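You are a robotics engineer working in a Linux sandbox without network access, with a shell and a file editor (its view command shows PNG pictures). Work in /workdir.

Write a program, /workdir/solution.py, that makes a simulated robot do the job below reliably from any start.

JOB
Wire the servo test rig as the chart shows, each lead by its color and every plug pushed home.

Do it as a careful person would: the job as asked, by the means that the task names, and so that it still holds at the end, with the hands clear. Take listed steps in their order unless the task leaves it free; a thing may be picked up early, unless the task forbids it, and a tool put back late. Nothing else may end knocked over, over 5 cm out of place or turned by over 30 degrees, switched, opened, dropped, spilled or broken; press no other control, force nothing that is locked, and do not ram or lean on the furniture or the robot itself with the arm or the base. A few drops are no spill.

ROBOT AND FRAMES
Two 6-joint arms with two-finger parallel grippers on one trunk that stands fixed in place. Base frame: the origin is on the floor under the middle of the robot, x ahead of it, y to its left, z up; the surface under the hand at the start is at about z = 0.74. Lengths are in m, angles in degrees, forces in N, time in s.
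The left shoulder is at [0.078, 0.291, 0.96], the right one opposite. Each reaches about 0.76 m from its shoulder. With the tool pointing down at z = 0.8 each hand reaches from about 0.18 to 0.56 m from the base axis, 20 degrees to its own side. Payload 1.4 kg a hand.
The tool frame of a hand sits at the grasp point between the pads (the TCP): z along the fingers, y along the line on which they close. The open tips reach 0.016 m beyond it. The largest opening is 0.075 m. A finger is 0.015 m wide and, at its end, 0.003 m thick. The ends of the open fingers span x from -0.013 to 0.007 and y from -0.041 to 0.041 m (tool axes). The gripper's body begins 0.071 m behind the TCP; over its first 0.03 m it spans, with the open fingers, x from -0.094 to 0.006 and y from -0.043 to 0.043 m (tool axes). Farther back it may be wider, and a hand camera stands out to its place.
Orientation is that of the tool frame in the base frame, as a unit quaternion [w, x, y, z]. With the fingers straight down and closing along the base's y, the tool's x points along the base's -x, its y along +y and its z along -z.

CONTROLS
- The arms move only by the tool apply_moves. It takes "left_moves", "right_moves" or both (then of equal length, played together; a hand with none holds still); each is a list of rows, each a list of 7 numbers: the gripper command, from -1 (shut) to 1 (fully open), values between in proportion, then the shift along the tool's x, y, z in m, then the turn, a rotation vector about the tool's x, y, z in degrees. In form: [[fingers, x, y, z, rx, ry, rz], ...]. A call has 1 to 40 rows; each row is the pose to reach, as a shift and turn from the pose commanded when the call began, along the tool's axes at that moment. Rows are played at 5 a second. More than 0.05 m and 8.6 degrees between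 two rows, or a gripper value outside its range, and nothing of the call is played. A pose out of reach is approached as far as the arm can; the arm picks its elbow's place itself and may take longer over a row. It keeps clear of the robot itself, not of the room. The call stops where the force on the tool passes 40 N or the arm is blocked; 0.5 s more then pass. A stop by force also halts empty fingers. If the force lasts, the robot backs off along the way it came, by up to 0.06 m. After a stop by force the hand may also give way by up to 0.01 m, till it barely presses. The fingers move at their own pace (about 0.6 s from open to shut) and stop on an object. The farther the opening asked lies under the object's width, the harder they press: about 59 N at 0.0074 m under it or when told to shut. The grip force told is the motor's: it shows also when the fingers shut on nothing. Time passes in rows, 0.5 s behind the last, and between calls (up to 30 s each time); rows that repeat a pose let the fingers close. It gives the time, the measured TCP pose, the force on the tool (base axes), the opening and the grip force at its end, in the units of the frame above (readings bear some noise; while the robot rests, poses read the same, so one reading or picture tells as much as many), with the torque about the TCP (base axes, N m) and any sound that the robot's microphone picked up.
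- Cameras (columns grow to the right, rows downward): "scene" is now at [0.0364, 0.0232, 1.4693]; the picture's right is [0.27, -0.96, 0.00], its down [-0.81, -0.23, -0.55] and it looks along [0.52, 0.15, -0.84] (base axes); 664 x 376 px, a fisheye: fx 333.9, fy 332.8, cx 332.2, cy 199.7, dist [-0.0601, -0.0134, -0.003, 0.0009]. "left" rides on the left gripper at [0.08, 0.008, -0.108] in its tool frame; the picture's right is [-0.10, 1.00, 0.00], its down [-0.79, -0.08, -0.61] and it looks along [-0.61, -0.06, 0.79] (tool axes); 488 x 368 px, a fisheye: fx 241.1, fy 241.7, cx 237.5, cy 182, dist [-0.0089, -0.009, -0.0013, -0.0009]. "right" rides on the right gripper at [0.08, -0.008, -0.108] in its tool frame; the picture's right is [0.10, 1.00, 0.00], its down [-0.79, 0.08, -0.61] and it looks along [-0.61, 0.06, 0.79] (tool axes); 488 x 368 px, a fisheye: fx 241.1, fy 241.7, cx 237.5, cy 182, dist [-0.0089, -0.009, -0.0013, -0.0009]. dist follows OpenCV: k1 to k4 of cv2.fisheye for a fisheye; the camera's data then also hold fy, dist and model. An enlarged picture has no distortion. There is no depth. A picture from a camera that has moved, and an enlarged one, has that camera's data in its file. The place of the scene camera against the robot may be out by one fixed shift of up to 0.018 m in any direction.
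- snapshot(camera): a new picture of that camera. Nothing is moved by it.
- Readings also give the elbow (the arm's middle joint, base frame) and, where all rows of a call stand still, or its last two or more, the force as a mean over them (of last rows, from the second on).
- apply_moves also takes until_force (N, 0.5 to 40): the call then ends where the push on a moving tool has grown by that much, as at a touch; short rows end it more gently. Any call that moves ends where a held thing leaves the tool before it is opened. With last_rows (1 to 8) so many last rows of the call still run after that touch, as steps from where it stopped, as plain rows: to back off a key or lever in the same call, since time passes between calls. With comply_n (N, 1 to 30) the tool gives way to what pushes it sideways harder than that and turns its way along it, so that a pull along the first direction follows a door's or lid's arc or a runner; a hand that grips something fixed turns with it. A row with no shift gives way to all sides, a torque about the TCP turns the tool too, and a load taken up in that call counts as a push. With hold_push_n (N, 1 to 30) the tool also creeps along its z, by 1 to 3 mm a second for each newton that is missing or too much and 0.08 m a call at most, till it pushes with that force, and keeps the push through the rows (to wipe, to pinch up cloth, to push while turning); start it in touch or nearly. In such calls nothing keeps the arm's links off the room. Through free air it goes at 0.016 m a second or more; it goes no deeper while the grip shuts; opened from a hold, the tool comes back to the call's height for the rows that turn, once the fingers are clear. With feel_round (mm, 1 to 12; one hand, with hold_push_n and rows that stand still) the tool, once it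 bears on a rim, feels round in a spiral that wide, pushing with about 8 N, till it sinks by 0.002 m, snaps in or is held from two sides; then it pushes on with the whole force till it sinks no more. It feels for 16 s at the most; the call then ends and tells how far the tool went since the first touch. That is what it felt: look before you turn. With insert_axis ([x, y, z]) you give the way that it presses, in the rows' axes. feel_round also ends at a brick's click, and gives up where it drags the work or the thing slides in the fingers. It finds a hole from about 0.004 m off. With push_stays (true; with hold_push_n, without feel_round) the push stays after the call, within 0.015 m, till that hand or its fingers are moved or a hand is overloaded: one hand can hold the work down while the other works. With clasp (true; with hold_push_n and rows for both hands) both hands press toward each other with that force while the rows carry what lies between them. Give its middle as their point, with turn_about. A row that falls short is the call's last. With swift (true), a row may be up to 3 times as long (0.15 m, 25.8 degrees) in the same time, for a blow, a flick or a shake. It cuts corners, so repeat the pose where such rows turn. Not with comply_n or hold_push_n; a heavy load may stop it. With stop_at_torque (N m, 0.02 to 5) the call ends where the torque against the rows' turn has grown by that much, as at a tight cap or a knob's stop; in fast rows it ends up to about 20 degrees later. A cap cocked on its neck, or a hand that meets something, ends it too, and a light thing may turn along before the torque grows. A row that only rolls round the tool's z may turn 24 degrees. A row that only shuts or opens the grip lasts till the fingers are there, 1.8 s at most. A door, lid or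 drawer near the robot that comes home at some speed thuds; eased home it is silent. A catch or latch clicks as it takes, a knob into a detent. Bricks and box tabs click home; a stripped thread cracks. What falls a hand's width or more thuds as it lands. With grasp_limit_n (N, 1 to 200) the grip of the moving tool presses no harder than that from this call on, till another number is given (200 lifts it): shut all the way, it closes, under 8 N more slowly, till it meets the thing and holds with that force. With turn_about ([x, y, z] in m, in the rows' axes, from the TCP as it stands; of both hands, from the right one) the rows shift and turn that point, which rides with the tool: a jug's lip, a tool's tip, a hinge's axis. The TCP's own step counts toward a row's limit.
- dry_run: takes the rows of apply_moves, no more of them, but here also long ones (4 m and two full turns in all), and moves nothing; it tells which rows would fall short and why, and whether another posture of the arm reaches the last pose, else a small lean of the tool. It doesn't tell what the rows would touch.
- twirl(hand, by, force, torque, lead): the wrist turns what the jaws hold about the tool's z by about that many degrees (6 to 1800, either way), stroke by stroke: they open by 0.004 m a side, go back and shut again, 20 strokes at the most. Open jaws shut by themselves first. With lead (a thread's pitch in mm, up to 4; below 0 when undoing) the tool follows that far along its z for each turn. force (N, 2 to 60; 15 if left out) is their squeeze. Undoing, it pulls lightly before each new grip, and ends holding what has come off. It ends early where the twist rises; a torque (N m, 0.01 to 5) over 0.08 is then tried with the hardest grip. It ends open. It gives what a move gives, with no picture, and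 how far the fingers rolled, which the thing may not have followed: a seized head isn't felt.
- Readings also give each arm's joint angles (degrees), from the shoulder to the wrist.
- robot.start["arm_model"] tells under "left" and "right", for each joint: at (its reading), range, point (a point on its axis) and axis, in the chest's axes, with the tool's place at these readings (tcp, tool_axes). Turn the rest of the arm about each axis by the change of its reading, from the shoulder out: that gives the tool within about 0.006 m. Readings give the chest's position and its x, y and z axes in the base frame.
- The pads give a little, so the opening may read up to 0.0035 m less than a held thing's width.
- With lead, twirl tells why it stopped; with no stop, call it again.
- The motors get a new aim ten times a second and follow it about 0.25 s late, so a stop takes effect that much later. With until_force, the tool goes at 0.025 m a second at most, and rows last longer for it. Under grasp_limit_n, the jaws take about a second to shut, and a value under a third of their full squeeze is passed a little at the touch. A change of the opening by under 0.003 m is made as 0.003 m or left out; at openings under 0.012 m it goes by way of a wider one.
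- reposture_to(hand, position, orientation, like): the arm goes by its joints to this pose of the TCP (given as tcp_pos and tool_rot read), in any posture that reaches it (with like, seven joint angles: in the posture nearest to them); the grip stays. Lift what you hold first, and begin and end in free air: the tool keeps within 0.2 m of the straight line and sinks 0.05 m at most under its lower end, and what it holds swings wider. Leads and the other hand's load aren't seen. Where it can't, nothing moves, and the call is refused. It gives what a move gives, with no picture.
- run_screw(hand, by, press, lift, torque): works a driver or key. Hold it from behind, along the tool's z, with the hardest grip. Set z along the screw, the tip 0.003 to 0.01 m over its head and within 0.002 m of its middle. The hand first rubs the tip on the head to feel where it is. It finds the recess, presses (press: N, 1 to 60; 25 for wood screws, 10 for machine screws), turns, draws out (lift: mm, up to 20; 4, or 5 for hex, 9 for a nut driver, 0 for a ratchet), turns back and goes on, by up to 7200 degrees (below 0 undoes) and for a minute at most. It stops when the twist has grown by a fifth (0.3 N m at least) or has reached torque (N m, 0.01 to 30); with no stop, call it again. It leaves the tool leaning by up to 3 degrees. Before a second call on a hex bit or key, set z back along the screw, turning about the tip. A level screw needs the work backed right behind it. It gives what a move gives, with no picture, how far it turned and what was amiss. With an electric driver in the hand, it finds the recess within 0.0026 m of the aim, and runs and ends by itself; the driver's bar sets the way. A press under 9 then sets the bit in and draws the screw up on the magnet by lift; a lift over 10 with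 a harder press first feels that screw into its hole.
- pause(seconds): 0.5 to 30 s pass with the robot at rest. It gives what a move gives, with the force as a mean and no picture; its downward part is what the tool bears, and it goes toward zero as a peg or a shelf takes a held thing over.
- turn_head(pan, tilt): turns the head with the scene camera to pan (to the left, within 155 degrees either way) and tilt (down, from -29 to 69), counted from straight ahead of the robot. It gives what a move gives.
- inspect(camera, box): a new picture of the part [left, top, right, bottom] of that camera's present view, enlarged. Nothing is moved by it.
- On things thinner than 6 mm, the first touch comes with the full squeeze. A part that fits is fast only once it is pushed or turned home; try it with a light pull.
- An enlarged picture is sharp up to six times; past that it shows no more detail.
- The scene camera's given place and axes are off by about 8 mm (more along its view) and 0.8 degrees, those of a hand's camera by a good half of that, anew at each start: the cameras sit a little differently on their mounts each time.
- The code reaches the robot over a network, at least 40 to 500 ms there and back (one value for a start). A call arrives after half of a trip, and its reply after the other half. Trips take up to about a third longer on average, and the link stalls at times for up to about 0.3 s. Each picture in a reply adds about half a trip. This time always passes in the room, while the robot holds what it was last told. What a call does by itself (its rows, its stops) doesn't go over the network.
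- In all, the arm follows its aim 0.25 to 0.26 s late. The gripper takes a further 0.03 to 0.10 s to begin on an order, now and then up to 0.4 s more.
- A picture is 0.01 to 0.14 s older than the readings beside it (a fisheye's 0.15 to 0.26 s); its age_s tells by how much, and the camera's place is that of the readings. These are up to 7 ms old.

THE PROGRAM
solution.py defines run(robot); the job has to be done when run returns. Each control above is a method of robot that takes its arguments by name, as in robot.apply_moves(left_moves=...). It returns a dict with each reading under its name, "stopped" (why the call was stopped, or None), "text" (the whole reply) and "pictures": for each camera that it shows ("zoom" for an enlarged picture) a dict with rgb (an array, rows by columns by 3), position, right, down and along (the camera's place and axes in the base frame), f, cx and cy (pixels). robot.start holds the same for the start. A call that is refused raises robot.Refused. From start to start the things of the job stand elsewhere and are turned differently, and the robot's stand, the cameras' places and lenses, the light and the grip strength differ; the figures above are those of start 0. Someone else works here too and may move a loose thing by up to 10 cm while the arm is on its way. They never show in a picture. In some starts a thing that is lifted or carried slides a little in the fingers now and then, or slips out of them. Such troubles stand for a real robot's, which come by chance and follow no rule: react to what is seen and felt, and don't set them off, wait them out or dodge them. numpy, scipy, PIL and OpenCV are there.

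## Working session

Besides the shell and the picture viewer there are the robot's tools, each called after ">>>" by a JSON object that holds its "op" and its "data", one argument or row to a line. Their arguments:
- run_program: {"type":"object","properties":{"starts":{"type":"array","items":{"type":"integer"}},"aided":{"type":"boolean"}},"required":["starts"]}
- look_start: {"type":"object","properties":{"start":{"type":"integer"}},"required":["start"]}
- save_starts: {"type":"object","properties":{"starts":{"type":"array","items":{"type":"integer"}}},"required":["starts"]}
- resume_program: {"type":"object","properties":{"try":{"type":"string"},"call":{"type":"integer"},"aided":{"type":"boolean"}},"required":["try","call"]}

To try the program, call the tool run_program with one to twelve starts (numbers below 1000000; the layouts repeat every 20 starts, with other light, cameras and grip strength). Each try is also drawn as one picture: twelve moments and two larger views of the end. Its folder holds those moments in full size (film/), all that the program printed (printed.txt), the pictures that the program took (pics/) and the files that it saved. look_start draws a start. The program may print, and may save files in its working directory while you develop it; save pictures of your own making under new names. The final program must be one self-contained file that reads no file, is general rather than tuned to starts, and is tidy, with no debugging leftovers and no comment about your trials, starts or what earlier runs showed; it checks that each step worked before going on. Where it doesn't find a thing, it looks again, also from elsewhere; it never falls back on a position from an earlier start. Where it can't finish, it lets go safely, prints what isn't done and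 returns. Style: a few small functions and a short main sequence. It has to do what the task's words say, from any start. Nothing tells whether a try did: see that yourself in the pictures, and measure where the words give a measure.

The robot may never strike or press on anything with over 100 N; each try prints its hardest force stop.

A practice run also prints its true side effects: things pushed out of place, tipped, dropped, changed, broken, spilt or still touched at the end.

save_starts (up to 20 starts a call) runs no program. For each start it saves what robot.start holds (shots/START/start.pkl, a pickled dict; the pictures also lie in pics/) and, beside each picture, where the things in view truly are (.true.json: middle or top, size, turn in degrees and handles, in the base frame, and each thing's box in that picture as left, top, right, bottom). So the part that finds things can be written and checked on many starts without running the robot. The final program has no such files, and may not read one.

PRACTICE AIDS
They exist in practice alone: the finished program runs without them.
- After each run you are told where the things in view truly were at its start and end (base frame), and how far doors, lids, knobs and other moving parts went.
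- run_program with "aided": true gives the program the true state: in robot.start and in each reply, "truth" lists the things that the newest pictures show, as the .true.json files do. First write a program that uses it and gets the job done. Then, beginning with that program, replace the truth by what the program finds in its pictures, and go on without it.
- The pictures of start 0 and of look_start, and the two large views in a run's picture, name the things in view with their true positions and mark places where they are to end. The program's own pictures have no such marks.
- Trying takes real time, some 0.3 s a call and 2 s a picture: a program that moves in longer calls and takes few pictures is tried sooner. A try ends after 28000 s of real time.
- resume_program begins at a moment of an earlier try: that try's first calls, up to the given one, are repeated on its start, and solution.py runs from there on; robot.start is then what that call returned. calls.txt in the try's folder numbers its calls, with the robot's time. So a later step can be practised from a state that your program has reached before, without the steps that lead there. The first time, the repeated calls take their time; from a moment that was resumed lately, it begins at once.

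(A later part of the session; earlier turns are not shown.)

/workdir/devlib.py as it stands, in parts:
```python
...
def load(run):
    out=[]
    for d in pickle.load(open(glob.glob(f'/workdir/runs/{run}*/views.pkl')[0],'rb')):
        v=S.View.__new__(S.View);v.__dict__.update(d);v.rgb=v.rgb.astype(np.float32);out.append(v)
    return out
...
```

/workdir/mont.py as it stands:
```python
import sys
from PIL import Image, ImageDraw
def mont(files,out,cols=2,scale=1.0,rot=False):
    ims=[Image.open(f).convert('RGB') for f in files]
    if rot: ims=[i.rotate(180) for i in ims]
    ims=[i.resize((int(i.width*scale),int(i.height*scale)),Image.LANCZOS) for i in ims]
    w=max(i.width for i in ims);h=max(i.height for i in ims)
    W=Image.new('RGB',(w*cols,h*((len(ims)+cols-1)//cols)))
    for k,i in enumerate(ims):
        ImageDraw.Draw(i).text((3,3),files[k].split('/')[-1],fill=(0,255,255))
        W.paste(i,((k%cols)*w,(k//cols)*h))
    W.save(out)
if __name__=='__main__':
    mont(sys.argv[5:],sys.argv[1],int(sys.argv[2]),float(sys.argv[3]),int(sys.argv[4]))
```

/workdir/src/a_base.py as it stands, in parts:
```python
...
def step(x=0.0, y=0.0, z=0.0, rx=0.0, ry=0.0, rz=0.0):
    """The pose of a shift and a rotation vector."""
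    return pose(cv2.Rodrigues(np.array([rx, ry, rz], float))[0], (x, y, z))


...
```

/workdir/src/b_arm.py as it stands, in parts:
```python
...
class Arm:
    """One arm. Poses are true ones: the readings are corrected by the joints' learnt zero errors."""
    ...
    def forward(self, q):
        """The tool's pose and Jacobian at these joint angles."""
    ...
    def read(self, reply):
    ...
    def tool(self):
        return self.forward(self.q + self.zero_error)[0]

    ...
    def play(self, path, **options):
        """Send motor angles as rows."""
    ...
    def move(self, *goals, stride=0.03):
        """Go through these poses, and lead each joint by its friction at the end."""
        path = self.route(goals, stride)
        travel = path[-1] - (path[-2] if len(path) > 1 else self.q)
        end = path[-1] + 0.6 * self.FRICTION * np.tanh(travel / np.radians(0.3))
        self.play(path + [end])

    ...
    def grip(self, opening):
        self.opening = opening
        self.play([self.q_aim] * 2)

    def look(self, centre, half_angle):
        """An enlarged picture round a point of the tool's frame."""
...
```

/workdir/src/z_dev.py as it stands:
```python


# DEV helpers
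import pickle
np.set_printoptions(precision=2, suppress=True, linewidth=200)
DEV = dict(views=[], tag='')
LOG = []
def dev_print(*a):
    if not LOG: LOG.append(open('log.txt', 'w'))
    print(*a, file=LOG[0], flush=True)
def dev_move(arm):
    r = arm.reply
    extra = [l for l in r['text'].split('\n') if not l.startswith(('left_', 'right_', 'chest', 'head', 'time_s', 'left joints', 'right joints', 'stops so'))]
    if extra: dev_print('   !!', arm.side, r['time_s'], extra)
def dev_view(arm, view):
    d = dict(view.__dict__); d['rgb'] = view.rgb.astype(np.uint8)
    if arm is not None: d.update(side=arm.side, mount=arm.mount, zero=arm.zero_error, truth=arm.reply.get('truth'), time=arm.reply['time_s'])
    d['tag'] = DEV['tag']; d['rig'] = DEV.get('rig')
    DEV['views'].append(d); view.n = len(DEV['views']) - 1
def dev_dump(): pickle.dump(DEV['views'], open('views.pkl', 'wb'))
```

```bash
cd /workdir && grep -v settle runs/009_start0/log.txt | head -5;  sed -n '/^offset/,$p' runs/009_start0/log.txt | cut -c1-190
```

```text
blue guess [557.   46.5 778. ]
   rig fit 123 144 med 0.221 bias 0.15
scene rig [529.08  43.6  782.62   0.25  -0.28   0.67] 123
   rig fit 67 67 med 0.066 bias 0.08
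   learnt [0.53 0.05 0.78] -0.4064014052123381 [ 0.  -0.5 -0.3 -1.1  1.1 -0.2  0.   0.  -0.  -0.  -0.   0. ] 
offset [ 0.12 -8.91 -0.77]
  ilc [-0.52  0.61 -0.48  0.58 -0.26 -0.08] tip [-6.03  1.66  1.03] hit [3.7  2.54]
  ilc [ 0.08  0.06 -0.23  0.16 -0.18 -0.24] tip [-6.55 -3.35 -2.67] hit [-1.22 -1.12]
  ilc [-0.18  0.25  0.02 -0.14 -0.11 -0.03] tip [-6.15 -0.88 -0.4 ] hit [1.15 1.07]
  ilc [ 0.2  -0.1   0.25 -0.15  0.25 -0.08] tip [-5.29 -2.54 -2.17] hit [-0.83 -0.92]
  ilc [-0.17  0.3  -0.96  0.72 -0.37 -0.21] tip [-8.71 -2.62 -3.59] hit [ 0.26 -1.52]
  ilc [ 0.41 -0.06  0.13  0.1   0.45  0.33] tip [-4.67 -3.57 -2.14] hit [-2.08 -1.03]
pre 0 -4 t 96.4 plug [-16.66  -3.6   -5.48  -0.15   1.4    0.07] lead [-0.2  1.6 -1.8  1.6 -0.6 -0.7] F [-4.5 -1.1  0.7] w 0.016 [0.489, -0.179, 0.771] -91.0 89
     f 0.5 t 97.8 plug [-12.15  -1.93  -3.62   0.21   0.35   0.13] lead [-0.1  0.  -0.1 -1.7  0.2  0. ] F [-1.2  0.1 -0.4] w 0.016 [0.493, -0.177, 0.772] -91.0 90
     f 2.0 t 99.0 plug [-11.65  -1.95  -3.3    0.09   0.35   0.11] lead [-0.2 -0.3 -0.3 -3.9  0.4 -0. ] F [0.1 0.7 0.1] w 0.016 [0.493, -0.177, 0.772] -91.0 90
     f 4.0 t 100.3 plug [-10.93  -2.03  -3.09   0.09   0.24   0.11] lead [-0.3 -0.5 -1.  -6.4  1.1  0. ] F [-3.4  0.7 -1.1] w 0.016 [0.493, -0.177, 0.772] -91.0 90
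     back t 101.8 plug [-20.26  -3.82  -5.63  -0.44   2.34   0.26] lead [-0.1 -0.   0.3  1.3  0.   0.1] F [-0.6 -0.8 -0.2] w 0.016 [0.486, -0.179, 0.77] -91.0 88
  ilc [-0.08 -0.14  0.41 -0.46 -0.   -0.09] tip [-6.03 -1.24 -1.99] hit [ 0.75 -0.59]
  ilc [-0.04 -0.17  0.04  0.17 -0.03  0.08] tip [-5.87 -1.66 -3.17] hit [ 0.26 -1.78]
  ilc [ 0.1   0.09 -0.16 -0.12 -0.02  0.21] tip [-7.31 -3.34 -2.6 ] hit [-0.96 -0.91]
  ilc [-0.37  0.19  0.2  -0.39 -0.18 -0.34] tip [-6.59  0.54 -0.35] hit [2.74 1.21]
  ilc [ 0.33 -0.1  -0.24  0.3   0.14 -0.17] tip [-6.27 -4.32 -3.87] hit [-2.31 -2.4 ]
  ilc [-0.14 -0.07  0.46 -0.24 -0.07  0.12] tip [-4.66 -0.59 -0.9 ] hit [0.94 0.21]
pre 0 -3 t 115.5 plug [-16.65  -0.7   -3.3   -0.54   1.27   0.23] lead [-0.5  1.4 -1.1  0.9 -0.8 -0.9] F [-4.3 -0.2  0.6] w 0.016 [0.489, -0.175, 0.773] -91.0 89
     f 0.5 t 116.8 plug [-11.62   0.69  -1.53  -0.18   0.11   0.28] lead [-0.   0.  -0.1 -1.9  0.2  0.1] F [-1.4 -0.1  1.3] w 0.016 [0.494, -0.175, 0.774] -91.0 90
     f 2.0 t 118.0 plug [-10.9    0.18  -1.21  -0.29  -0.     0.26] lead [-0.1 -0.2 -0.4 -3.8  0.4  0.1] F [-0.6 -0.8  0.9] w 0.016 [0.494, -0.175, 0.774] -91.0 90
     f 4.0 t 119.3 plug [-9.33  0.17  0.14 -0.37 -0.37  0.12] lead [-0.4 -0.4 -0.9 -6.3  0.8 -0.1] F [-5.2 -0.3  3.6] w 0.016 [0.495, -0.175, 0.775] -91.0 91
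     back t 120.8 plug [-19.87  -1.97  -2.4   -1.07   1.85   0.47] lead [-0.1  0.3 -0.   1.6 -0.2  0.3] F [-0.5 -0.9  0.3] w 0.016 [0.487, -0.178, 0.773] -91.0 89
  ilc [ 0.02  0.12 -0.42  0.33 -0.05 -0.09] tip [-7.16 -2.62 -2.98] hit [-0.28 -1.29]
  ilc [-0.29 -0.03  0.18  0.08 -0.16 -0.  ] tip [-5.24  0.19 -1.43] hit [ 1.93 -0.17]
  ilc [ 0.26  0.16 -0.34 -0.19  0.26 -0.05] tip [-8.46 -4.06 -3.17] hit [-1.33 -1.24]
  ilc [ 0.06 -0.24  0.4  -0.1   0.01  0.18] tip [-4.68 -2.05 -2.37] hit [-0.52 -1.27]
  ilc [-0.32 -0.   -0.05 -0.08 -0.24 -0.28] tip [-7.4  -0.41 -2.6 ] hit [ 2.05 -0.87]
  ilc [ 0.1   0.05  0.12  0.1  -0.03  0.24] tip [-4.62 -2.55 -1.16] hit [-1.05 -0.05]
pre 0 -2 t 134.5 plug [-16.62  -2.6   -2.61  -0.51   1.16   0.11] lead [-0.6  1.5 -1.3  1.1 -1.  -0.8] F [-4.5 -0.5  0.9] w 0.016 [0.489, -0.178, 0.774] -91.0 89
     f 0.5 t 135.9 plug [-10.64  -0.37  -0.23  -0.03  -0.24   0.19] lead [-0.1  0.1 -0.1 -1.4  0.2  0.1] F [ 0.  -0.6  0.9] w 0.016 [0.495, -0.176, 0.775] -91.0 91
     f 2.0 t 137.2 plug [-10.15  -0.56  -0.03  -0.03  -0.24   0.19] lead [-0.1 -0.3 -0.4 -3.4  0.6  0. ] F [-2.6  0.2  1.9] w 0.016 [0.495, -0.176, 0.775] -91.0 91
     f 4.0 t 138.4 plug [-8.67 -0.31  0.49  0.11 -0.6   0.1 ] lead [-0.3 -0.4 -1.1 -5.6  1.1 -0.1] F [-3.2 -0.4 -0.9] w 0.016 [0.496, -0.175, 0.776] -91.0 91
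     back t 140.0 plug [-20.71  -4.04  -2.67  -0.78   2.08   0.19] lead [ 0.   0.1 -0.   1.4  0.1  0.1] F [ 1.2  0.6 -0.5] w 0.016 [0.485, -0.179, 0.773] -91.0 89
  ilc [ 0.18  0.22 -0.35  0.25  0.23  0.02] tip [-6.67 -2.93 -2.12] hit [-0.78 -0.53]
  ilc [ 0.06 -0.21  0.25 -0.36  0.    0.16] tip [-6.65 -2.73 -3.26] hit [-0.56 -1.74]
  ilc [-0.1  -0.21  0.42 -0.16 -0.01 -0.33] tip [-4.99 -0.7  -2.07] hit [ 0.94 -0.89]
  ilc [-0.15  0.45 -0.84  0.46  0.06  0.08] tip [-8.87 -1.45 -2.39] hit [ 1.48 -0.29]
  ilc [-0.02 -0.42  0.57 -0.16 -0.17 -0.1 ] tip [-4.28 -1.8  -2.85] hit [-0.4  -1.84]
  ilc [ 0.05 -0.03 -0.12  0.06 -0.04  0.29] tip [-6.69 -2.87 -3.03] hit [-0.69 -1.47]
pre 0 -1 t 153.9 plug [-18.68  -2.96  -3.33  -0.65   1.5    0.2 ] lead [-0.6  1.3 -1.4  1.2 -0.9 -0.7] F [-5.3 -0.4  0.2] w 0.016 [0.487, -0.178, 0.773] -91.0 89
     f 0.5 t 155.1 plug [-11.97   0.89  -1.01  -0.2   -0.14   0.39] lead [-0.3 -0.  -0.1 -1.2  0.1 -0. ] F [ 0.  -0.1  1.1] w 0.016 [0.494, -0.176, 0.775] -91.0 91
     f 2.0 t 156.4 plug [-10.2    0.65  -0.4   -0.08  -0.47   0.41] lead [-0.1 -0.2 -0.5 -3.   0.6  0.1] F [-4.7 -0.3  2.3] w 0.016 [0.495, -0.175, 0.775] -91.0 91
     f 4.0 t 157.8 plug [-8.62 -0.03  0.43 -0.02 -0.83  0.18] lead [-0.3 -0.4 -1.1 -5.5  1.  -0.1] F [-4.1 -0.8 -0.6] w 0.016 [0.496, -0.175, 0.776] -91.0 91
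     back t 159.3 plug [-21.83  -3.81  -2.85  -1.05   2.21   0.37] lead [-0.1  0.1  0.1  1.5 -0.1  0.1] F [ 0.6  0.1 -0.1] w 0.016 [0.484, -0.179, 0.772] -91.0 88
  ilc [ 0.22  0.02  0.3  -0.29  0.39  0.03] tip [-5.21 -2.27 -1.19] hit [-0.59  0.05]
  ilc [ 0.06  0.28 -0.19 -0.05 -0.03 -0.04] tip [-6.67 -2.83 -1.19] hit [-0.65  0.39]
  ilc [-0.21  0.14 -0.26  0.37 -0.13  0.07] tip [-6.33 -0.74 -1.94] hit [ 1.35 -0.42]
  ilc [ 0.   -0.08 -0.25  0.22 -0.13 -0.09] tip [-7.09 -2.76 -3.83] hit [-0.45 -2.17]
  ilc [ 0.04 -0.1   0.04 -0.11  0.04  0.02] tip [-6.73 -2.36 -3.1 ] hit [-0.16 -1.54]
  ilc [ 0.    0.21 -0.28  0.28 -0.22 -0.05] tip [-6.02 -2.75 -1.54] hit [-0.79 -0.1 ]
pre 0 0 t 173.0 plug [-18.02  -2.69  -1.    -0.57   1.15  -0.14] lead [-0.5  1.7 -1.9  1.6 -1.  -0.8] F [-3.6 -0.9  0.4] w 0.016 [0.488, -0.178, 0.775] -91.0 89
     f 0.5 t 174.2 plug [-11.27   0.52   1.06   0.13  -0.14  -0.01] lead [-0.1 -0.2  0.2 -1.4  0.4  0. ] F [ 1.3 -0.7 -0.3] w 0.016 [0.495, -0.175, 0.777] -91.0 91
     f 2.0 t 175.5 plug [-10.45   0.14   1.26   0.13  -0.25  -0.01] lead [-0.1 -0.3 -0.5 -3.2  0.5  0.1] F [-0.1 -0.1 -3.4] w 0.016 [0.495, -0.175, 0.776] -91.0 91
     f 4.0 t 176.8 plug [-9.63  0.25  1.08  0.15 -0.36 -0.12] lead [-0.4 -0.6 -1.  -5.7  1.  -0.1] F [-0.9  0.2 -4.1] w 0.016 [0.495, -0.175, 0.776] -91.0 91
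     back t 178.3 plug [-22.29  -3.22  -2.48  -0.87   2.43   0.06] lead [-0.  -0.3  0.4  1.   0.2  0.1] F [ 1.5  0.  -1.2] w 0.016 [0.484, -0.179, 0.773] -91.0 88
  ilc [ 0.06  0.27 -0.19  0.11  0.09  0.17] tip [-6.16 -2.26 -1.04] hit [-0.26  0.44]
  ilc [-0.18 -0.25  0.5  -0.55  0.08 -0.33] tip [-6.48 -0.19 -2.57] hit [ 1.96 -1.07]
  ilc [ 0.13 -0.21  0.37 -0.21  0.07  0.23] tip [-5.11 -2.57 -2.44] hit [-0.91 -1.25]
  ilc [ 0.11 -0.26  0.29 -0.09  0.02 -0.01] tip [-5.31 -2.59 -3.04] hit [-0.87 -1.8 ]
  ilc [-0.26  0.15 -0.18 -0.06 -0.1  -0.24] tip [-7.71 -0.6  -2.12] hit [ 1.96 -0.32]
  ilc [ 0.06  0.08 -0.23  0.17 -0.07  0.31] tip [-6.57 -2.99 -2.58] hit [-0.84 -1.03]
pre 0 1 t 192.2 plug [-18.57  -3.08  -0.92  -0.65   1.39   0.2 ] lead [-0.6  1.5 -1.5  1.  -0.9 -0.7] F [-5.  -0.8  0.8] w 0.016 [0.487, -0.178, 0.775] -91.0 89
     f 0.5 t 193.5 plug [-11.93  -0.68   1.82   0.07   0.12   0.22] lead [ 0.1 -0.   0.2 -1.6  0.5 -0. ] F [ 1.   0.4 -0.4] w 0.016 [0.494, -0.176, 0.777] -91.0 90
     f 2.0 t 194.8 plug [-10.35  -1.12   2.34   0.22  -0.24   0.12] lead [-0.1 -0.2 -0.6 -3.1  0.6  0. ] F [-1.  -0.1 -0.6] w 0.016 [0.495, -0.176, 0.778] -91.0 91
     f 4.0 t 196.1 plug [-9.73 -1.22  2.55  0.24 -0.35  0.01] lead [-0.3 -0.5 -1.  -5.8  1.  -0.1] F [-2.8  0.1 -0.6] w 0.016 [0.495, -0.176, 0.778] -91.0 91
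     back t 197.5 plug [-22.1   -3.35  -0.71  -0.7    2.44   0.33] lead [ 0.  -0.   0.4  1.1  0.3  0. ] F [ 1.8  1.5 -0.3] w 0.016 [0.484, -0.18, 0.775] -91.0 88
  ilc [ 0.29  0.04 -0.47  0.72  0.08  0.05] tip [-5.62 -4.02 -3.29] hit [-2.21 -1.93]
  ilc [-0.19 -0.05  0.08 -0.29  0.25 -0.02] tip [-7.68  0.   -2.79] hit [ 2.54 -1.01]
  ilc [-0.09  0.14 -0.    0.11 -0.15 -0.16] tip [-5.44 -1.52 -1.05] hit [0.27 0.26]
pre 0 2 t 204.5 plug [-17.43  -1.46   1.5   -0.46   1.15  -0.11] lead [-0.6  1.7 -1.7  1.5 -0.8 -0.9] F [-3.6 -0.6  1.7] w 0.016 [0.489, -0.176, 0.778] -91.0 89
     f 0.5 t 205.8 plug [-12.14   0.72   3.77  -0.1    0.1   -0.05] lead [-0.1 -0.1  0.2 -1.9  0.1  0. ] F [0.2 0.  0.6] w 0.016 [0.493, -0.175, 0.779] -91.0 90
     f 2.0 t 207.1 plug [-11.61   0.63   3.88  -0.08  -0.04  -0.17] lead [-0.2 -0.2 -0.6 -3.7  0.5 -0.1] F [-1.6  0.5  1.1] w 0.016 [0.493, -0.175, 0.779] -91.0 90
     f 4.0 t 208.3 plug [-10.99   0.54   4.29  -0.07  -0.15  -0.17] lead [-0.3 -0.4 -1.  -6.2  1.1  0. ] F [-4.7  0.4 -0.8] w 0.016 [0.493, -0.175, 0.779] -91.0 90
     back t 209.8 plug [-20.38  -1.58   1.87  -0.75   1.84   0.07] lead [-0.1  0.1  0.2  1.5 -0.   0.1] F [ 0.7 -0.1 -0.2] w 0.016 [0.486, -0.177, 0.777] -91.0 89
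  ilc [-0.02 -0.33  0.65 -0.17 -0.05  0.12] tip [-3.68 -1.26 -1.8 ] hit [-0.05 -0.93]
  ilc [ 0.04  0.16 -0.42 -0.16  0.11 -0.01] tip [-9.18 -2.93 -3.45] hit [ 0.07 -1.36]
  ilc [ 0.08  0.2   0.1  -0.16 -0.06 -0.02] tip [-5.37 -2.62 -0.42] hit [-0.87  0.86]
  ilc [-0.16 -0.08 -0.13  0.16 -0.33 -0.21] tip [-6.68 -1.92 -3.24] hit [ 0.29 -1.67]
  ilc [ 0.17  0.08 -0.12  0.07  0.39  0.1 ] tip [-6.42 -2.25 -2.29] hit [-0.17 -0.78]
  ilc [ 0.02 -0.    0.02 -0.08  0.03  0.13] tip [-6.41 -2.21 -2.34] hit [-0.12 -0.84]
pre 0 3 t 223.8 plug [-18.41  -2.27   1.36  -0.52   1.49   0.12] lead [-0.5  1.7 -1.6  1.2 -0.7 -0.7] F [-5.6 -0.5  0.9] w 0.016 [0.488, -0.177, 0.777] -91.0 89
     f 0.5 t 225.0 plug [-11.96   0.28   3.54  -0.04   0.22   0.2 ] lead [-0.1 -0.1  0.2 -1.8  0.2  0. ] F [-1.5 -0.2 -1.3] w 0.016 [0.494, -0.175, 0.779] -91.0 90
     f 2.0 t 226.3 plug [-11.34  -0.12   3.74   0.01   0.11  -0.03] lead [-0.1 -0.2 -0.5 -3.7  0.5 -0.2] F [-0.2  0.3 -0.1] w 0.016 [0.494, -0.175, 0.779] -91.0 90
     f 4.0 t 227.6 plug [-10.81  -0.21   3.96   0.01  -0.03  -0.03] lead [-0.3 -0.4 -1.1 -6.1  1.1  0. ] F [-4.8 -0.4 -1.6] w 0.016 [0.494, -0.175, 0.779] -91.0 90
     back t 229.1 plug [-21.18  -3.05   1.1   -0.64   2.32   0.1 ] lead [ 0.  -0.1  0.3  1.5  0.1 -0. ] F [ 0.1  0.5 -0.7] w 0.016 [0.485, -0.178, 0.777] -91.0 88
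  ilc [-0.24 -0.31  0.19  0.11 -0.23 -0.19] tip [-5.8  -0.61 -3.54] hit [ 1.32 -2.18]
  ilc [ 0.04  0.09 -0.12  0.11  0.12  0.14] tip [-6.29 -2.08 -2.1 ] hit [-0.03 -0.61]
  ilc [ 0.19 -0.03  0.07  0.05  0.13  0.05] tip [-5.39 -2.97 -2.2 ] hit [-1.23 -0.93]
  ilc [-0.19  0.07  0.21 -0.3  -0.24 -0.26] tip [-6.1  -1.09 -1.05] hit [0.93 0.39]
  ilc [ 0.07  0.21 -0.41  0.14  0.05  0.17] tip [-7.61 -2.95 -2.55] hit [-0.47 -0.77]
  ilc [ 0.04 -0.07  0.29 -0.32 -0.12 -0.06] tip [-5.72 -2.57 -1.83] hit [-0.7  -0.49]
pre 0 4 t 242.9 plug [-17.71  -2.5    2.88  -0.58   1.49  -0.13] lead [-0.5  1.6 -1.4  0.9 -0.9 -0.9] F [-4.5 -1.1  0.6] w 0.016 [0.489, -0.177, 0.779] -91.0 89
     f 0.5 t 244.1 plug [-12.37   0.54   4.84   0.01   0.22  -0.03] lead [-0.1  0.  -0.1 -1.9  0.3 -0. ] F [-1.5 -0.8  1.6] w 0.016 [0.493, -0.175, 0.78] -91.0 90
     f 2.0 t 245.4 plug [-11.64   0.16   4.95   0.01   0.11  -0.03] lead [-0.1 -0.2 -0.5 -3.7  0.5  0.1] F [-1.9 -1.  -0.3] w 0.016 [0.493, -0.175, 0.78] -91.0 90
     f 4.0 t 246.7 plug [-10.81  -0.33   5.15   0.04  -0.03  -0.14] lead [-0.3 -0.5 -1.  -6.1  1.1 -0. ] F [-4.7 -0.9 -1.2] w 0.016 [0.493, -0.175, 0.78] -91.0 90
     back t 248.3 plug [-23.08  -3.76   1.79  -0.88   2.79   0.06] lead [ 0.  -0.   0.1  1.1  0.2  0.1] F [ 0.1  1.  -0.9] w 0.016 [0.483, -0.179, 0.777] -91.0 88
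  ilc [ 0.05  0.2  -0.61  0.49  0.18 -0.09] tip [-7.65 -2.25 -3.15] hit [ 0.19 -1.33]
  ilc [-0.01 -0.09 -0.01  0.26  0.06  0.11] tip [-5.54 -1.53 -2.66] hit [ 0.24 -1.34]
  ilc [-0.1  -0.4   1.11 -0.83 -0.18 -0.18] tip [-3.71 -0.9  -1.04] hit [ 0.29 -0.17]
pre -3 0 t 255.1 plug [-15.7   -3.83  -0.33  -0.58   1.5   -0.13] lead [-0.6  1.3 -0.9  0.8 -0.9 -1. ] F [-5.4 -0.5 -0.1] w 0.016 [0.49, -0.179, 0.776] -91.0 89
     f 0.5 t 256.4 plug [-11.82  -2.07   1.22  -0.22   0.59  -0.07] lead [-0.1  0.  -0.1 -2.8  0.2  0. ] F [-1.3 -0.9  0.6] w 0.016 [0.494, -0.177, 0.777] -91.0 90
     f 2.0 t 257.7 plug [-11.29  -2.06   1.53  -0.22   0.45  -0.07] lead [-0.2 -0.2 -0.5 -4.6  0.5  0. ] F [-2.1  1.   0.6] w 0.016 [0.494, -0.177, 0.777] -91.0 90
     f 4.0 t 258.9 plug [-10.57  -2.35   1.84  -0.19   0.34  -0.19] lead [-0.3 -0.5 -1.  -7.1  1.  -0. ] F [-3.9  0.2  0.4] w 0.016 [0.494, -0.177, 0.777] -91.0 90
     back t 260.4 plug [-21.24  -4.92  -1.09  -0.99   2.66   0.04] lead [-0.1  0.1 -0.1  1.2 -0.   0.1] F [0.9 0.4 0. ] w 0.016 [0.485, -0.18, 0.774] -91.0 88
  ilc [ 0.01  0.15 -0.56  0.2  -0.04  0.24] tip [-8.6  -3.01 -3.62] hit [-0.24 -1.63]
  ilc [ 0.07  0.05  0.19 -0.01  0.26 -0.09] tip [-4.96 -1.26 -1.07] hit [0.32 0.12]
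pre -2 0 t 265.2 plug [-16.95  -3.25  -0.47  -0.12   1.28  -0.04] lead [-0.5  1.6 -1.3  1.1 -0.6 -0.9] F [-3.6 -1.8  0.2] w 0.016 [0.489, -0.178, 0.776] -91.0 89
     f 0.5 t 266.4 plug [-11.35  -1.25   2.     0.23   0.23   0.02] lead [-0.1 -0.1  0.3 -2.1  0.2  0. ] F [-0.8  0.7 -0.3] w 0.016 [0.494, -0.177, 0.777] -91.0 90
     f 2.0 t 267.7 plug [-10.08  -1.03   2.43   0.26  -0.13  -0.1 ] lead [-0.2 -0.2 -0.6 -3.7  0.4 -0.1] F [-1.1  0.  -1.6] w 0.016 [0.495, -0.176, 0.778] -91.0 90
     f 4.0 t 268.9 plug [-9.55 -1.02  2.74  0.27 -0.24 -0.1 ] lead [-0.4 -0.4 -1.  -6.2  1.   0. ] F [-4.6 -0.4 -2.4] w 0.016 [0.495, -0.176, 0.778] -91.0 90
     back t 270.4 plug [-19.18  -3.15  -0.19  -0.39   1.86   0.03] lead [-0.1 -0.   0.3  1.6 -0.1 -0. ] F [1.8 1.1 0.4] w 0.016 [0.487, -0.179, 0.775] -91.0 89
  ilc [ 0.08 -0.18  0.14 -0.15  0.01 -0.16] tip [-6.32 -2.66 -3.21] hit [-0.62 -1.75]
  ilc [-0.1   0.34 -0.7   0.47 -0.19  0.06] tip [-7.93 -2.37 -2.42] hit [ 0.22 -0.53]
  ilc [ 0.1  -0.1   0.34 -0.18  0.05  0.33] tip [-4.88 -2.4  -1.69] hit [-0.83 -0.54]
  ilc [ 0.14  0.04  0.18 -0.39  0.06 -0.  ] tip [-6.32 -3.01 -1.72] hit [-0.98 -0.25]
  ilc [-0.07 -0.16 -0.1   0.31  0.04 -0.08] tip [-6.27 -1.21 -3.59] hit [ 0.84 -2.11]
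  ilc [ 0.02  0.13 -0.02 -0.04  0.1   0.12] tip [-6.18 -1.85 -1.5 ] hit [ 0.15 -0.04]
pre -1 0 t 284.2 plug [-18.17  -2.92  -0.85  -0.4    1.39   0.14] lead [-0.4  1.6 -1.5  1.1 -0.6 -0.6] F [-3.8 -0.6  0.5] w 0.016 [0.488, -0.178, 0.775] -91.0 89
     f 0.5 t 285.5 plug [-11.55  -0.67   1.45   0.08  -0.24   0.21] lead [-0.1  0.1 -0.2 -1.2  0.1  0.1] F [ 1.4  1.  -1. ] w 0.016 [0.494, -0.176, 0.777] -91.0 91
     f 2.0 t 286.7 plug [-10.    -0.47   2.09  -0.03  -0.49   0.19] lead [-0.2 -0.3 -0.3 -3.2  0.3  0. ] F [0.4 1.  0.3] w 0.016 [0.495, -0.176, 0.777] -91.0 91
     f 4.0 t 288.0 plug [-9.47 -0.44  2.29  0.11 -0.6   0.1 ] lead [-0.3 -0.4 -1.1 -5.7  1.2 -0.1] F [-1.8  1.1 -0.8] w 0.016 [0.495, -0.176, 0.777] -91.0 91
     back t 289.5 plug [-23.31  -4.6   -1.71  -0.81   2.55   0.31] lead [0.  0.1 0.  1.2 0.  0.2] F [ 0.6 -0.1 -0.9] w 0.016 [0.482, -0.18, 0.774] -91.0 88
  ilc [-0.12 -0.04  0.29 -0.12 -0.13 -0.21] tip [-5.07 -1.   -1.29] hit [ 0.68 -0.08]
  ilc [-0.03 -0.18 -0.05  0.18  0.04  0.2 ] tip [-6.51 -1.84 -3.73] hit [ 0.31 -2.2 ]
  ilc [-0.1  -0.12  0.22 -0.35 -0.25 -0.18] tip [-6.63 -2.11 -2.55] hit [ 0.09 -1.02]
  ilc [ 0.03  0.13 -0.24  0.3   0.06  0.03] tip [-6.16 -2.12 -2.12] hit [-0.09 -0.65]
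  ilc [ 0.05 -0.13  0.28 -0.33  0.03 -0.08] tip [-6.04 -2.31 -2.39] hit [-0.33 -0.99]
  ilc [ 0.01  0.09 -0.17  0.16  0.1   0.11] tip [-6.49 -1.86 -2.28] hit [ 0.27 -0.74]
pre 1 0 t 303.5 plug [-18.48  -0.93  -1.63  -0.4    1.38   0.14] lead [-0.5  1.4 -1.3  1.  -0.7 -0.7] F [-4.4 -1.3 -0.1] w 0.016 [0.487, -0.176, 0.774] -91.0 89
     f 0.5 t 304.8 plug [-12.08   1.92   0.57   0.05  -0.14   0.33] lead [-0.1 -0.  -0.1 -1.2  0.1  0.1] F [ 1.2 -0.1  0. ] w 0.016 [0.493, -0.174, 0.776] -91.0 90
     f 2.0 t 306.0 plug [-11.66   2.2    0.9   -0.06  -0.26   0.3 ] lead [-0.3 -0.2 -0.5 -3.3  0.4 -0. ] F [-0.9  0.2 -0.1] w 0.016 [0.493, -0.174, 0.776] -91.0 90
     f 4.0 t 307.3 plug [-11.23   1.4    1.3   -0.03  -0.37   0.19] lead [-0.3 -0.4 -1.1 -5.7  1.1  0. ] F [-2.4 -0.3  0.4] w 0.016 [0.493, -0.174, 0.776] -91.0 90
     back t 308.8 plug [-21.92  -1.54  -1.97  -0.71   2.07   0.44] lead [-0.1  0.1 -0.1  1.7  0.   0.2] F [1.4 0.2 0.4] w 0.016 [0.484, -0.177, 0.774] -91.0 88
  ilc [ 0.    0.17 -0.13  0.08 -0.19 -0.07] tip [-6.06 -2.66 -1.48] hit [-0.65 -0.04]
  ilc [ 0.29 -0.13  0.1  -0.02  0.47  0.19] tip [-5.84 -2.82 -3.03] hit [-0.91 -1.66]
  ilc [-0.25  0.1  -0.55  0.35 -0.12 -0.35] tip [-8.51 -0.97 -3.7 ] hit [ 1.9  -1.71]
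  ilc [-0.13 -0.21  0.37  0.06 -0.25 -0.06] tip [-4.25 -1.16 -1.9 ] hit [ 0.26 -0.88]
  ilc [-0.07  0.09  0.1  -0.27 -0.09  0.17] tip [-6.52 -1.89 -1.5 ] hit [0.28 0.02]
pre 2 0 t 320.3 plug [-18.51   0.01  -0.8   -0.65   1.48   0.21] lead [-0.7  1.4 -1.3  1.1 -0.9 -0.8] F [-4.4  0.1  0.5] w 0.016 [0.487, -0.175, 0.775] -91.0 89
     f 0.5 t 321.5 plug [-11.91   2.15   1.89  -0.15  -0.04   0.17] lead [-0.   0.1 -0.1 -1.7  0.1 -0. ] F [0.3 0.  0.2] w 0.016 [0.493, -0.173, 0.777] -91.0 90
     f 2.0 t 322.8 plug [-11.49   2.26   2.2   -0.15  -0.15   0.17] lead [-0.2 -0.2 -0.5 -3.5  0.5  0. ] F [-0.8  0.6  0.4] w 0.016 [0.493, -0.173, 0.777] -91.0 90
     f 4.0 t 324.1 plug [-10.87   2.2    2.2   -0.03  -0.26   0.19] lead [-0.3 -0.5 -1.1 -5.9  1.2  0.1] F [-3.6 -0.8 -0.2] w 0.016 [0.493, -0.173, 0.777] -91.0 90
     back t 325.6 plug [-21.76   0.23  -0.94  -0.83   2.2    0.41] lead [-0.1  0.   0.1  1.6  0.1  0. ] F [ 0.6 -0.6  0.2] w 0.016 [0.485, -0.176, 0.775] -91.0 88
  ilc [ 0.19  0.15 -0.24  0.17  0.05  0.19] tip [-6.29 -3.66 -2.16] hit [-1.58 -0.67]
  ilc [-0.05 -0.18  0.44 -0.33 -0.06 -0.28] tip [-5.33 -1.46 -1.99] hit [ 0.33 -0.74]
  ilc [ 0.23 -0.01 -0.19 -0.    0.42  0.37] tip [-7.37 -3.07 -3.49] hit [-0.64 -1.78]
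  ilc [-0.25 -0.06 -0.03  0.08 -0.23 -0.2 ] tip [-6.6  -0.81 -2.71] hit [ 1.43 -1.15]
  ilc [-0.2  -0.03 -0.05  0.03 -0.37 -0.36] tip [-6.59 -1.67 -2.6 ] hit [ 0.56 -1.05]
  ilc [ 0.29 -0.04  0.16  0.1   0.19  0.38] tip [-4.37 -3.42 -1.71] hit [-1.98 -0.66]
pre 3 0 t 339.1 plug [-16.37  -0.48  -1.11  -0.4    1.27   0.14] lead [-0.4  1.3 -1.2  1.2 -0.8 -0.7] F [-4.3 -0.7  0.9] w 0.016 [0.489, -0.175, 0.775] -91.0 89
     f 0.5 t 340.4 plug [-11.92   1.5    1.03  -0.07   0.44   0.31] lead [-0.1 -0.1  0.2 -2.2  0.2  0.1] F [1.  0.5 0.1] w 0.016 [0.493, -0.174, 0.776] -91.0 90
     f 2.0 t 341.7 plug [-11.47   1.6    1.15  -0.04   0.22   0.2 ] lead [-0.2 -0.2 -0.7 -3.8  0.5 -0.1] F [-3.9 -1.2 -0.1] w 0.016 [0.493, -0.174, 0.776] -91.0 90
     f 4.0 t 343.0 plug [-11.14   1.2    1.36  -0.02   0.11   0.08] lead [-0.3 -0.4 -1.1 -6.3  1.1 -0. ] F [-1.7  0.4  0.4] w 0.016 [0.493, -0.174, 0.776] -91.0 90
     back t 344.5 plug [-21.31  -1.06  -1.57  -0.81   2.43   0.31] lead [-0.1  0.   0.2  1.1 -0.   0. ] F [ 0.5  0.4 -0.9] w 0.016 [0.485, -0.177, 0.774] -91.0 88
  ilc [ 0.24  0.37 -0.18 -0.08  0.23 -0.03] tip [-6.28 -3.3  -0.52] hit [-1.28  0.97]
  ilc [-0.25 -0.18  0.26 -0.27 -0.02 -0.02] tip [-6.74 -0.15 -2.78] hit [ 2.09 -1.21]
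  ilc [-0.15  0.17 -0.45  0.38 -0.23 -0.1 ] tip [-7.24 -1.82 -2.6 ] hit [ 0.57 -0.87]
  ilc [ 0.02  0.05 -0.01 -0.   -0.05 -0.08] tip [-6.08 -2.31 -1.98] hit [-0.33 -0.54]
  ilc [-0.13  0.02  0.26 -0.46  0.14  0.07] tip [-6.75 -0.61 -1.52] hit [1.61 0.05]
  ilc [ 0.11 -0.16  0.11  0.08 -0.06 -0.23] tip [-5.37 -2.81 -2.88] hit [-1.06 -1.61]
pre 0 0 t 358.4 plug [-17.37  -2.65  -2.23  -0.41   1.38  -0.33] lead [-0.6  1.5 -1.2  0.9 -0.9 -1.1] F [-3.6 -0.6  1. ] w 0.016 [0.488, -0.178, 0.774] -91.0 89
     f 0.5 t 359.8 plug [-11.4    0.22   0.15   0.12  -0.03  -0.01] lead [-0.1  0.  -0.1 -1.4  0.3  0.2] F [-0.5 -0.1  0.2] w 0.016 [0.495, -0.176, 0.776] -91.0 90
     f 2.0 t 361.1 plug [-9.85  0.05  0.77  0.15 -0.25 -0.12] lead [-0.1 -0.3 -0.4 -3.2  0.5 -0. ] F [-0.5  0.  -1.5] w 0.016 [0.495, -0.175, 0.776] -91.0 90
     f 4.0 t 362.3 plug [-8.69 -0.53  0.98  0.18 -0.5  -0.24] lead [-0.3 -0.5 -1.1 -5.6  1.   0. ] F [-2.9  0.2 -1.3] w 0.016 [0.496, -0.175, 0.776] -91.0 90
push 5 t 363.8 plug [-8.2  -0.72  0.98  0.18 -0.49 -0.24] lead [-0.5 -0.2 -2.2 -5.8  1.4 -0.2] F [-7.8 -0.8 -3.3] w 0.016 [0.496, -0.175, 0.776] -91.0 90
push 6 t 365.1 plug [-7.87 -0.69  1.08  0.3  -0.6  -0.22] lead [-0.6 -0.2 -2.7 -6.9  1.7 -0.2] F [-8.6 -0.3 -2.5] w 0.016 [0.496, -0.176, 0.776] -91.0 90
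push 8 t 366.4 plug [-7.03 -0.67  1.6   0.3  -0.82 -0.22] lead [-0.7 -0.4 -3.4 -9.4  2.2 -0.2] F [-9.2 -0.8 -3.7] w 0.016 [0.496, -0.176, 0.776] -91.0 90
push 10 t 367.9 plug [-4.78 -0.53  2.03  0.33 -1.07 -0.33] lead [ -0.9  -0.7  -3.8 -11.9   2.7  -0.3] F [-12.3  -1.5  -4.2] w 0.016 [0.498, -0.175, 0.776] -91.0 91
push 12 t 369.1 plug [-0.86 -0.61  1.47  0.48 -1.65 -0.43] lead [ -1.   -1.   -4.8 -13.5   3.2  -0.3] F [-15.8  -0.6  -3.8] w 0.016 [0.501, -0.175, 0.776] -91.0 91
push 14 t 370.4 plug [ 0.31 -0.63  2.08  0.39 -1.54 -0.56] lead [ -1.3  -0.8  -5.9 -16.4   3.6  -0.5] F [-17.4  -1.2  -2.7] w 0.016 [0.502, -0.175, 0.776] -91.0 91
   !! right 372.1 ['stopped in row 3 (right hand): the arm was blocked; the commanded pose is now the measured one']
```

```bash
cd /workdir
tail -12 runs/009_start0/calls.txt | cut -c1-250; python3 mont.py tmp/a.png 3 1 1 $(ls runs/009_start0/pics/*_zoom.png | tail -3); ls runs/009_start0/film
```

```text
195 359.8 s apply_moves
196 361.1 s apply_moves
197 362.3 s apply_moves
198 362.5 s inspect
199 363.8 s apply_moves
200 365.1 s apply_moves
201 366.4 s apply_moves
202 366.5 s inspect
203 367.9 s apply_moves
204 369.1 s apply_moves
205 370.4 s apply_moves
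206 372.1 s apply_moves
00_0s.png
01_34s.png
02_69s.png
03_85s.png
04_104s.png
05_125s.png
06_158s.png
07_185s.png
08_219s.png
09_258s.png
10_320s.png
11_372s.png
```

View /workdir/tmp/a.png

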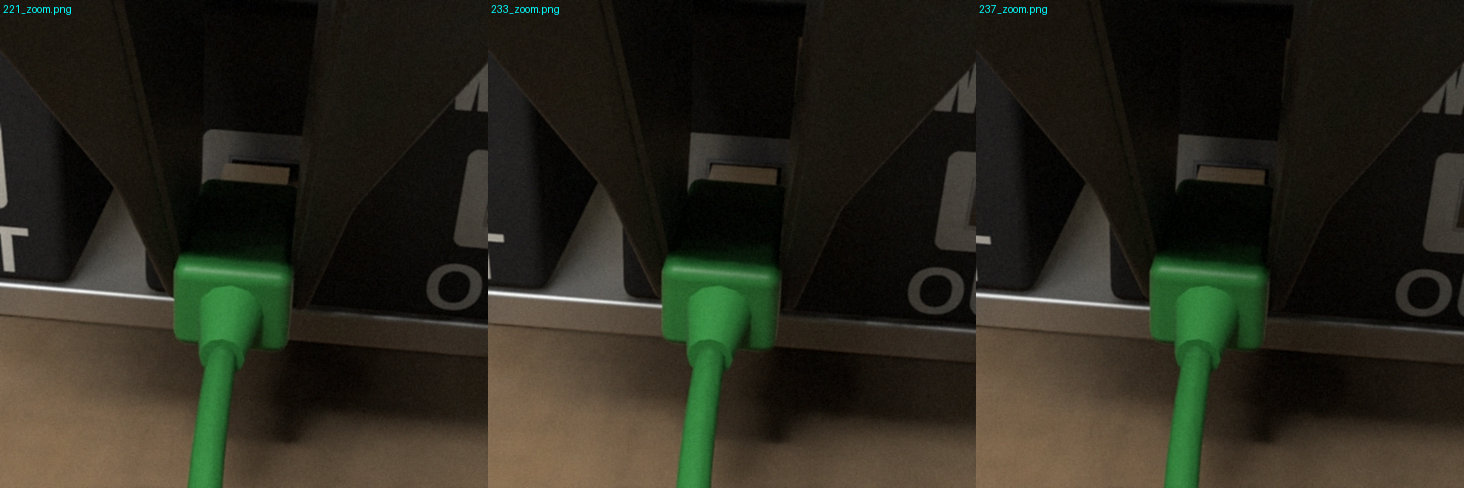

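```bash
cd /workdir && cat > src/x_res.py <<'E'

def resumed(robot, k):
    now = robot.start
    robot.start = pickle.load(open('/workdir/shots/%d/start.pkl' % k, 'rb'))
    arms = [Arm(robot, s) for s in ('left', 'right')]
    for a in arms:
        a.read(now); a.aim, a.q_aim = a.forward(a.q)[0], a.q
    return arms


def st(arm, note):
    p = arm.tool[:3, 3]
    t = min([t for t in arm.reply.get('truth', []) if 'plug' in t['name']] or [dict(centre=[0,0,0], tilt=0)], key=lambda t: norm(p - t['centre']))
    print(note, 't', arm.reply['time_s'], 'tool', p * 1000, 'lag', np.degrees(arm.q_aim - arm.q).round(1), 'F', arm.force.round(1), t['centre'], t['tilt'], arm.reply['stopped'], [l for l in arm.reply['text'].split('\n') if 'sound' in l or 'click' in l or 'heard' in l])


def run(robot):
    L, arm = resumed(robot, 0)
    arm.opening = 0
    arm.reply = robot.inspect(camera='right', box=[175, 120, 300, 245]); st(arm, 'start')
    q0 = arm.q.copy()
    t, jac = arm.forward(q0)
    per_n = jac.T @ np.r_[1, 0, 0, np.cross((0.03, 0, -0.012), (1, 0, 0))] / arm.STIFFNESS
    for name, fs in (('ramp14', [5, 10, 14]), ('ramp17', [5, 10, 14, 17]), ('ramp20', [5, 10, 15, 20]), ('ramp25', [5, 10, 15, 20, 25]), ('slow25', list(range(2, 26))), ('hold14', [5, 10, 14] + [14] * 12), ('hold10', [5, 10] + [10] * 12)):
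        try:
            arm.play([q0 + per_n * f for f in fs])
        except Setback: pass
        st(arm, name)
        arm.play([q0] * 2); st(arm, '  relax')
        arm.look((0, 0, 0.008), 15)
    arm.grip(0.027); st(arm, 'open')
    arm.move(step(x=-0.01, z=0.03) @ arm.tool); arm.look((0, 0, 0.03), 15); st(arm, 'up')
    arm.move(step(x=0.02, z=0.03) @ arm.tool @ step(ry=0.5)); arm.look((0, 0, 0.06), 15); st(arm, 'up')
E
cat src/a_base.py src/b_arm.py src/c_view.py src/d_cal.py src/z_dev.py src/x_res.py > solution.py
```

```text
(no output)
```

>>> {"op": "resume_program", "data": {
  "try": "009_start0",
  "call": 206,
  "aided": true
}}

```text
start 0: the program crashed; ended at 372 s after 1 calls; force stops 0; side effects: rig green lead b is still touched; picture: runs/010_start0/film.png
truly, at the start (base frame, m): red lead middle [0.355, 0.222, 0.748]; red plug middle [0.423, 0.296, 0.747], turned -60.0 degrees; red plug middle [0.457, 0.238, 0.747], turned -60.0 degrees; orange lead middle [0.37, -0.027, 0.743]; orange plug middle [0.468, 0.011, 0.747], turned -88.0 degrees; orange plug middle [0.47, -0.057, 0.747], turned -88.0 degrees; white lead middle [0.321, -0.261, 0.743]; white plug middle [0.419, -0.229, 0.747], turned -91.0 degrees; white plug middle [0.418, -0.297, 0.747], turned -91.0 degrees; blue lead middle [0.247, 0.269, 0.743]; blue plug middle [0.335, 0.328, 0.747], turned -75.0 degrees; blue plug middle [0.352, 0.262, 0.747], turned -75.0 degrees; green lead middle [0.305, -0.17, 0.743]; green plug middle [0.401, -0.125, 0.747], turned -84.0 degrees; green plug middle [0.408, -0.193, 0.747], turned -84.0 degrees; yellow lead middle [0.3, 0.074, 0.743]
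truly, at the end (base frame, m): red lead middle [0.355, 0.222, 0.748]; red plug middle [0.423, 0.296, 0.747], turned -60.0 degrees; red plug middle [0.457, 0.238, 0.747], turned -60.0 degrees; orange lead middle [0.37, -0.027, 0.743]; orange plug middle [0.468, 0.011, 0.747], turned -88.0 degrees; orange plug middle [0.47, -0.057, 0.747], turned -88.0 degrees; white lead middle [0.321, -0.261, 0.743]; white plug middle [0.419, -0.229, 0.747], turned -91.0 degrees; white plug middle [0.418, -0.297, 0.747], turned -91.0 degrees; blue lead middle [0.247, 0.269, 0.743]; blue plug middle [0.335, 0.328, 0.747], turned -75.0 degrees; blue plug middle [0.352, 0.262, 0.747], turned -75.0 degrees; green lead middle [0.382, -0.155, 0.752]; green plug middle [0.447, -0.078, 0.747], turned -71.0 degrees; green plug middle [0.502, -0.175, 0.776], turned -91.0 degrees; yellow lead middle [0.3, 0.074, 0.743]
Traceback (most recent call last):
  File "solution.py", line 431, in run
    arm.reply = robot.inspect(camera='right', box=[175, 120, 300, 245]); st(arm, 'start')
                                                                         ~~^^^^^^^^^^^^^^
  File "solution.py", line 425, in st
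    print(note, 't', arm.reply['time_s'], 'tool', p * 1000, 'lag', np.degrees(arm.q_aim - arm.q).round(1), 'F', arm.force.round(1), t['centre'], t['tilt'], arm.reply['stopped'], [l for l in arm.reply['text'].split('\n') if 'sound' in l or 'click' in l or 'heard' in l])
                     ~~~~~~~~~^^^^^^^^^^
KeyError: 'time_s'
```

```bash
cd /workdir && sed -i "s/    arm.reply = robot.inspect(camera='right', box=\[175, 120, 300, 245\]); st(arm, 'start')/    print(robot.inspect(camera='right', box=[175, 120, 300, 245])['text']); st(arm, 'start')/" src/x_res.py && cat src/a_base.py src/b_arm.py src/c_view.py src/d_cal.py src/z_dev.py src/x_res.py > solution.py
```

```text
(no output)
```

>>> {"op": "resume_program", "data": {
  "try": "009_start0",
  "call": 206,
  "aided": true
}}

```text
start 0: the program ran to its end; ended at 411 s after 27 calls; force stops 0; side effects: none; picture: runs/011_start0/film.png
truly, at the start (base frame, m): red lead middle [0.355, 0.222, 0.748]; red plug middle [0.423, 0.296, 0.747], turned -60.0 degrees; red plug middle [0.457, 0.238, 0.747], turned -60.0 degrees; orange lead middle [0.37, -0.027, 0.743]; orange plug middle [0.468, 0.011, 0.747], turned -88.0 degrees; orange plug middle [0.47, -0.057, 0.747], turned -88.0 degrees; white lead middle [0.321, -0.261, 0.743]; white plug middle [0.419, -0.229, 0.747], turned -91.0 degrees; white plug middle [0.418, -0.297, 0.747], turned -91.0 degrees; blue lead middle [0.247, 0.269, 0.743]; blue plug middle [0.335, 0.328, 0.747], turned -75.0 degrees; blue plug middle [0.352, 0.262, 0.747], turned -75.0 degrees; green lead middle [0.305, -0.17, 0.743]; green plug middle [0.401, -0.125, 0.747], turned -84.0 degrees; green plug middle [0.408, -0.193, 0.747], turned -84.0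 degrees; yellow lead middle [0.3, 0.074, 0.743]
truly, at the end (base frame, m): red lead middle [0.355, 0.222, 0.748]; red plug middle [0.423, 0.296, 0.747], turned -60.0 degrees; red plug middle [0.457, 0.238, 0.747], turned -60.0 degrees; orange lead middle [0.37, -0.027, 0.743]; orange plug middle [0.468, 0.011, 0.747], turned -88.0 degrees; orange plug middle [0.47, -0.057, 0.747], turned -88.0 degrees; white lead middle [0.321, -0.261, 0.743]; white plug middle [0.419, -0.229, 0.747], turned -91.0 degrees; white plug middle [0.418, -0.297, 0.747], turned -91.0 degrees; blue lead middle [0.247, 0.269, 0.743]; blue plug middle [0.335, 0.328, 0.747], turned -75.0 degrees; blue plug middle [0.352, 0.262, 0.747], turned -75.0 degrees; green lead middle [0.385, -0.157, 0.752]; green plug middle [0.448, -0.078, 0.747], turned -71.0 degrees; green plug middle [0.506, -0.176, 0.776], turned -91.0 degrees; yellow lead middle [0.3, 0.074, 0.743]
, -0.175, 0.776] 90 None []
ramp17 t 378.2 tool [ 497.3 -176.7  786.9] lag [0. 0. 0. 0. 0. 0.] F [-2.   1.8  4. ] [0.502, -0.175, 0.776] 90 stopped in row 6 (right hand): the arm was blocked; the commanded pose is now the measured one []
  relax t 379.3 tool [ 496.1 -175.8  786.4] lag [-0.1 -0.  -0.  -0.1  0.  -0. ] F [0.6 0.1 2. ] [0.502, -0.175, 0.776] 90 None []
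ramp20 t 382.3 tool [ 497.7 -176.6  787. ] lag [0. 0. 0. 0. 0. 0.] F [-0.3  0.7  2.3] [0.503, -0.175, 0.776] 90 stopped in row 8 (right hand): the arm was blocked; the commanded pose is now the measured one []
  relax t 383.3 tool [ 496.4 -175.8  786.4] lag [-0.1  0.  -0.1  0.1  0.1  0. ] F [-1.   0.5  0.3] [0.503, -0.175, 0.776] 90 None []
ramp25 t 386.5 tool [ 501.4 -176.9  787.6] lag [0. 0. 0. 0. 0. 0.] F [-0.6  1.6  0.4] [0.506, -0.176, 0.776] 91 stopped in row 10 (right hand): the arm was blocked (hand on something outside); the commanded pose is now the measured one ['heard: snap']
  relax t 387.6 tool [ 499.1 -176.2  785.9] lag [ 0.1 -0.  -0.4  1.2  0.1  0.2] F [-2.  -0.6 -2.4] [0.506, -0.176, 0.776] 91 None []
slow25 t 393.4 tool [ 501.  -177.   787.2] lag [0. 0. 0. 0. 0. 0.] F [-0.6  1.6  1.3] [0.506, -0.176, 0.776] 91 stopped in row 24 (right hand): the arm was blocked (hand on something outside); the commanded pose is now the measured one []
  relax t 394.5 tool [ 499.4 -176.   786.3] lag [ 0.  -0.1 -0.3  1.1  0.1  0.3] F [-0.9 -0.2 -0.3] [0.506, -0.176, 0.776] 91 None []
hold14 t 399.3 tool [ 499.7 -176.6  786.3] lag [0. 0. 0. 0. 0. 0.] F [-16.1  -1.6  -3.7] [0.506, -0.176, 0.776] 91 stopped in row 17 (right hand): the arm was blocked (hand on something outside); the commanded pose is now the measured one []
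  relax t 400.4 tool [ 499.1 -176.   786.1] lag [-0.  -0.1 -0.2  0.9 -0.   0.3] F [-1.7 -0.2  0.3] [0.506, -0.176, 0.776] 91 None []
hold10 t 404.5 tool [ 502.3 -177.1  787.4] lag [ -0.7  -1.3  -2.8 -12.1   2.6   0.3] F [-9.8 -0.  -2.3] [0.506, -0.176, 0.776] 91 None []
  relax t 406.0 tool [ 499.1 -176.5  786.2] lag [ 0.1 -0.1 -0.2  0.9 -0.   0.2] F [-0.9 -0.7  1.8] [0.506, -0.176, 0.776] 91 None []
open t 407.4 tool [ 498.7 -176.6  786.1] lag [ 0.1 -0.  -0.3  1.   0.   0.3] F [ 0.2  0.2 -0.4] [0.506, -0.176, 0.776] 91 None []
up t 408.7 tool [ 494.4 -175.7  813.9] lag [ 0.2 -1.3  0.7  2.2  0.4  0.3] F [ 3.2  1.9 -1.3] [0.506, -0.176, 0.776] 91 None []
up t 410.8 tool [ 520.4 -173.   849.9] lag [-0.4  2.7 -2.9  3.1 -0.7 -0.8] F [-8.2 -1.7 -0.3] [0.506, -0.176, 0.776] 91 None []
```

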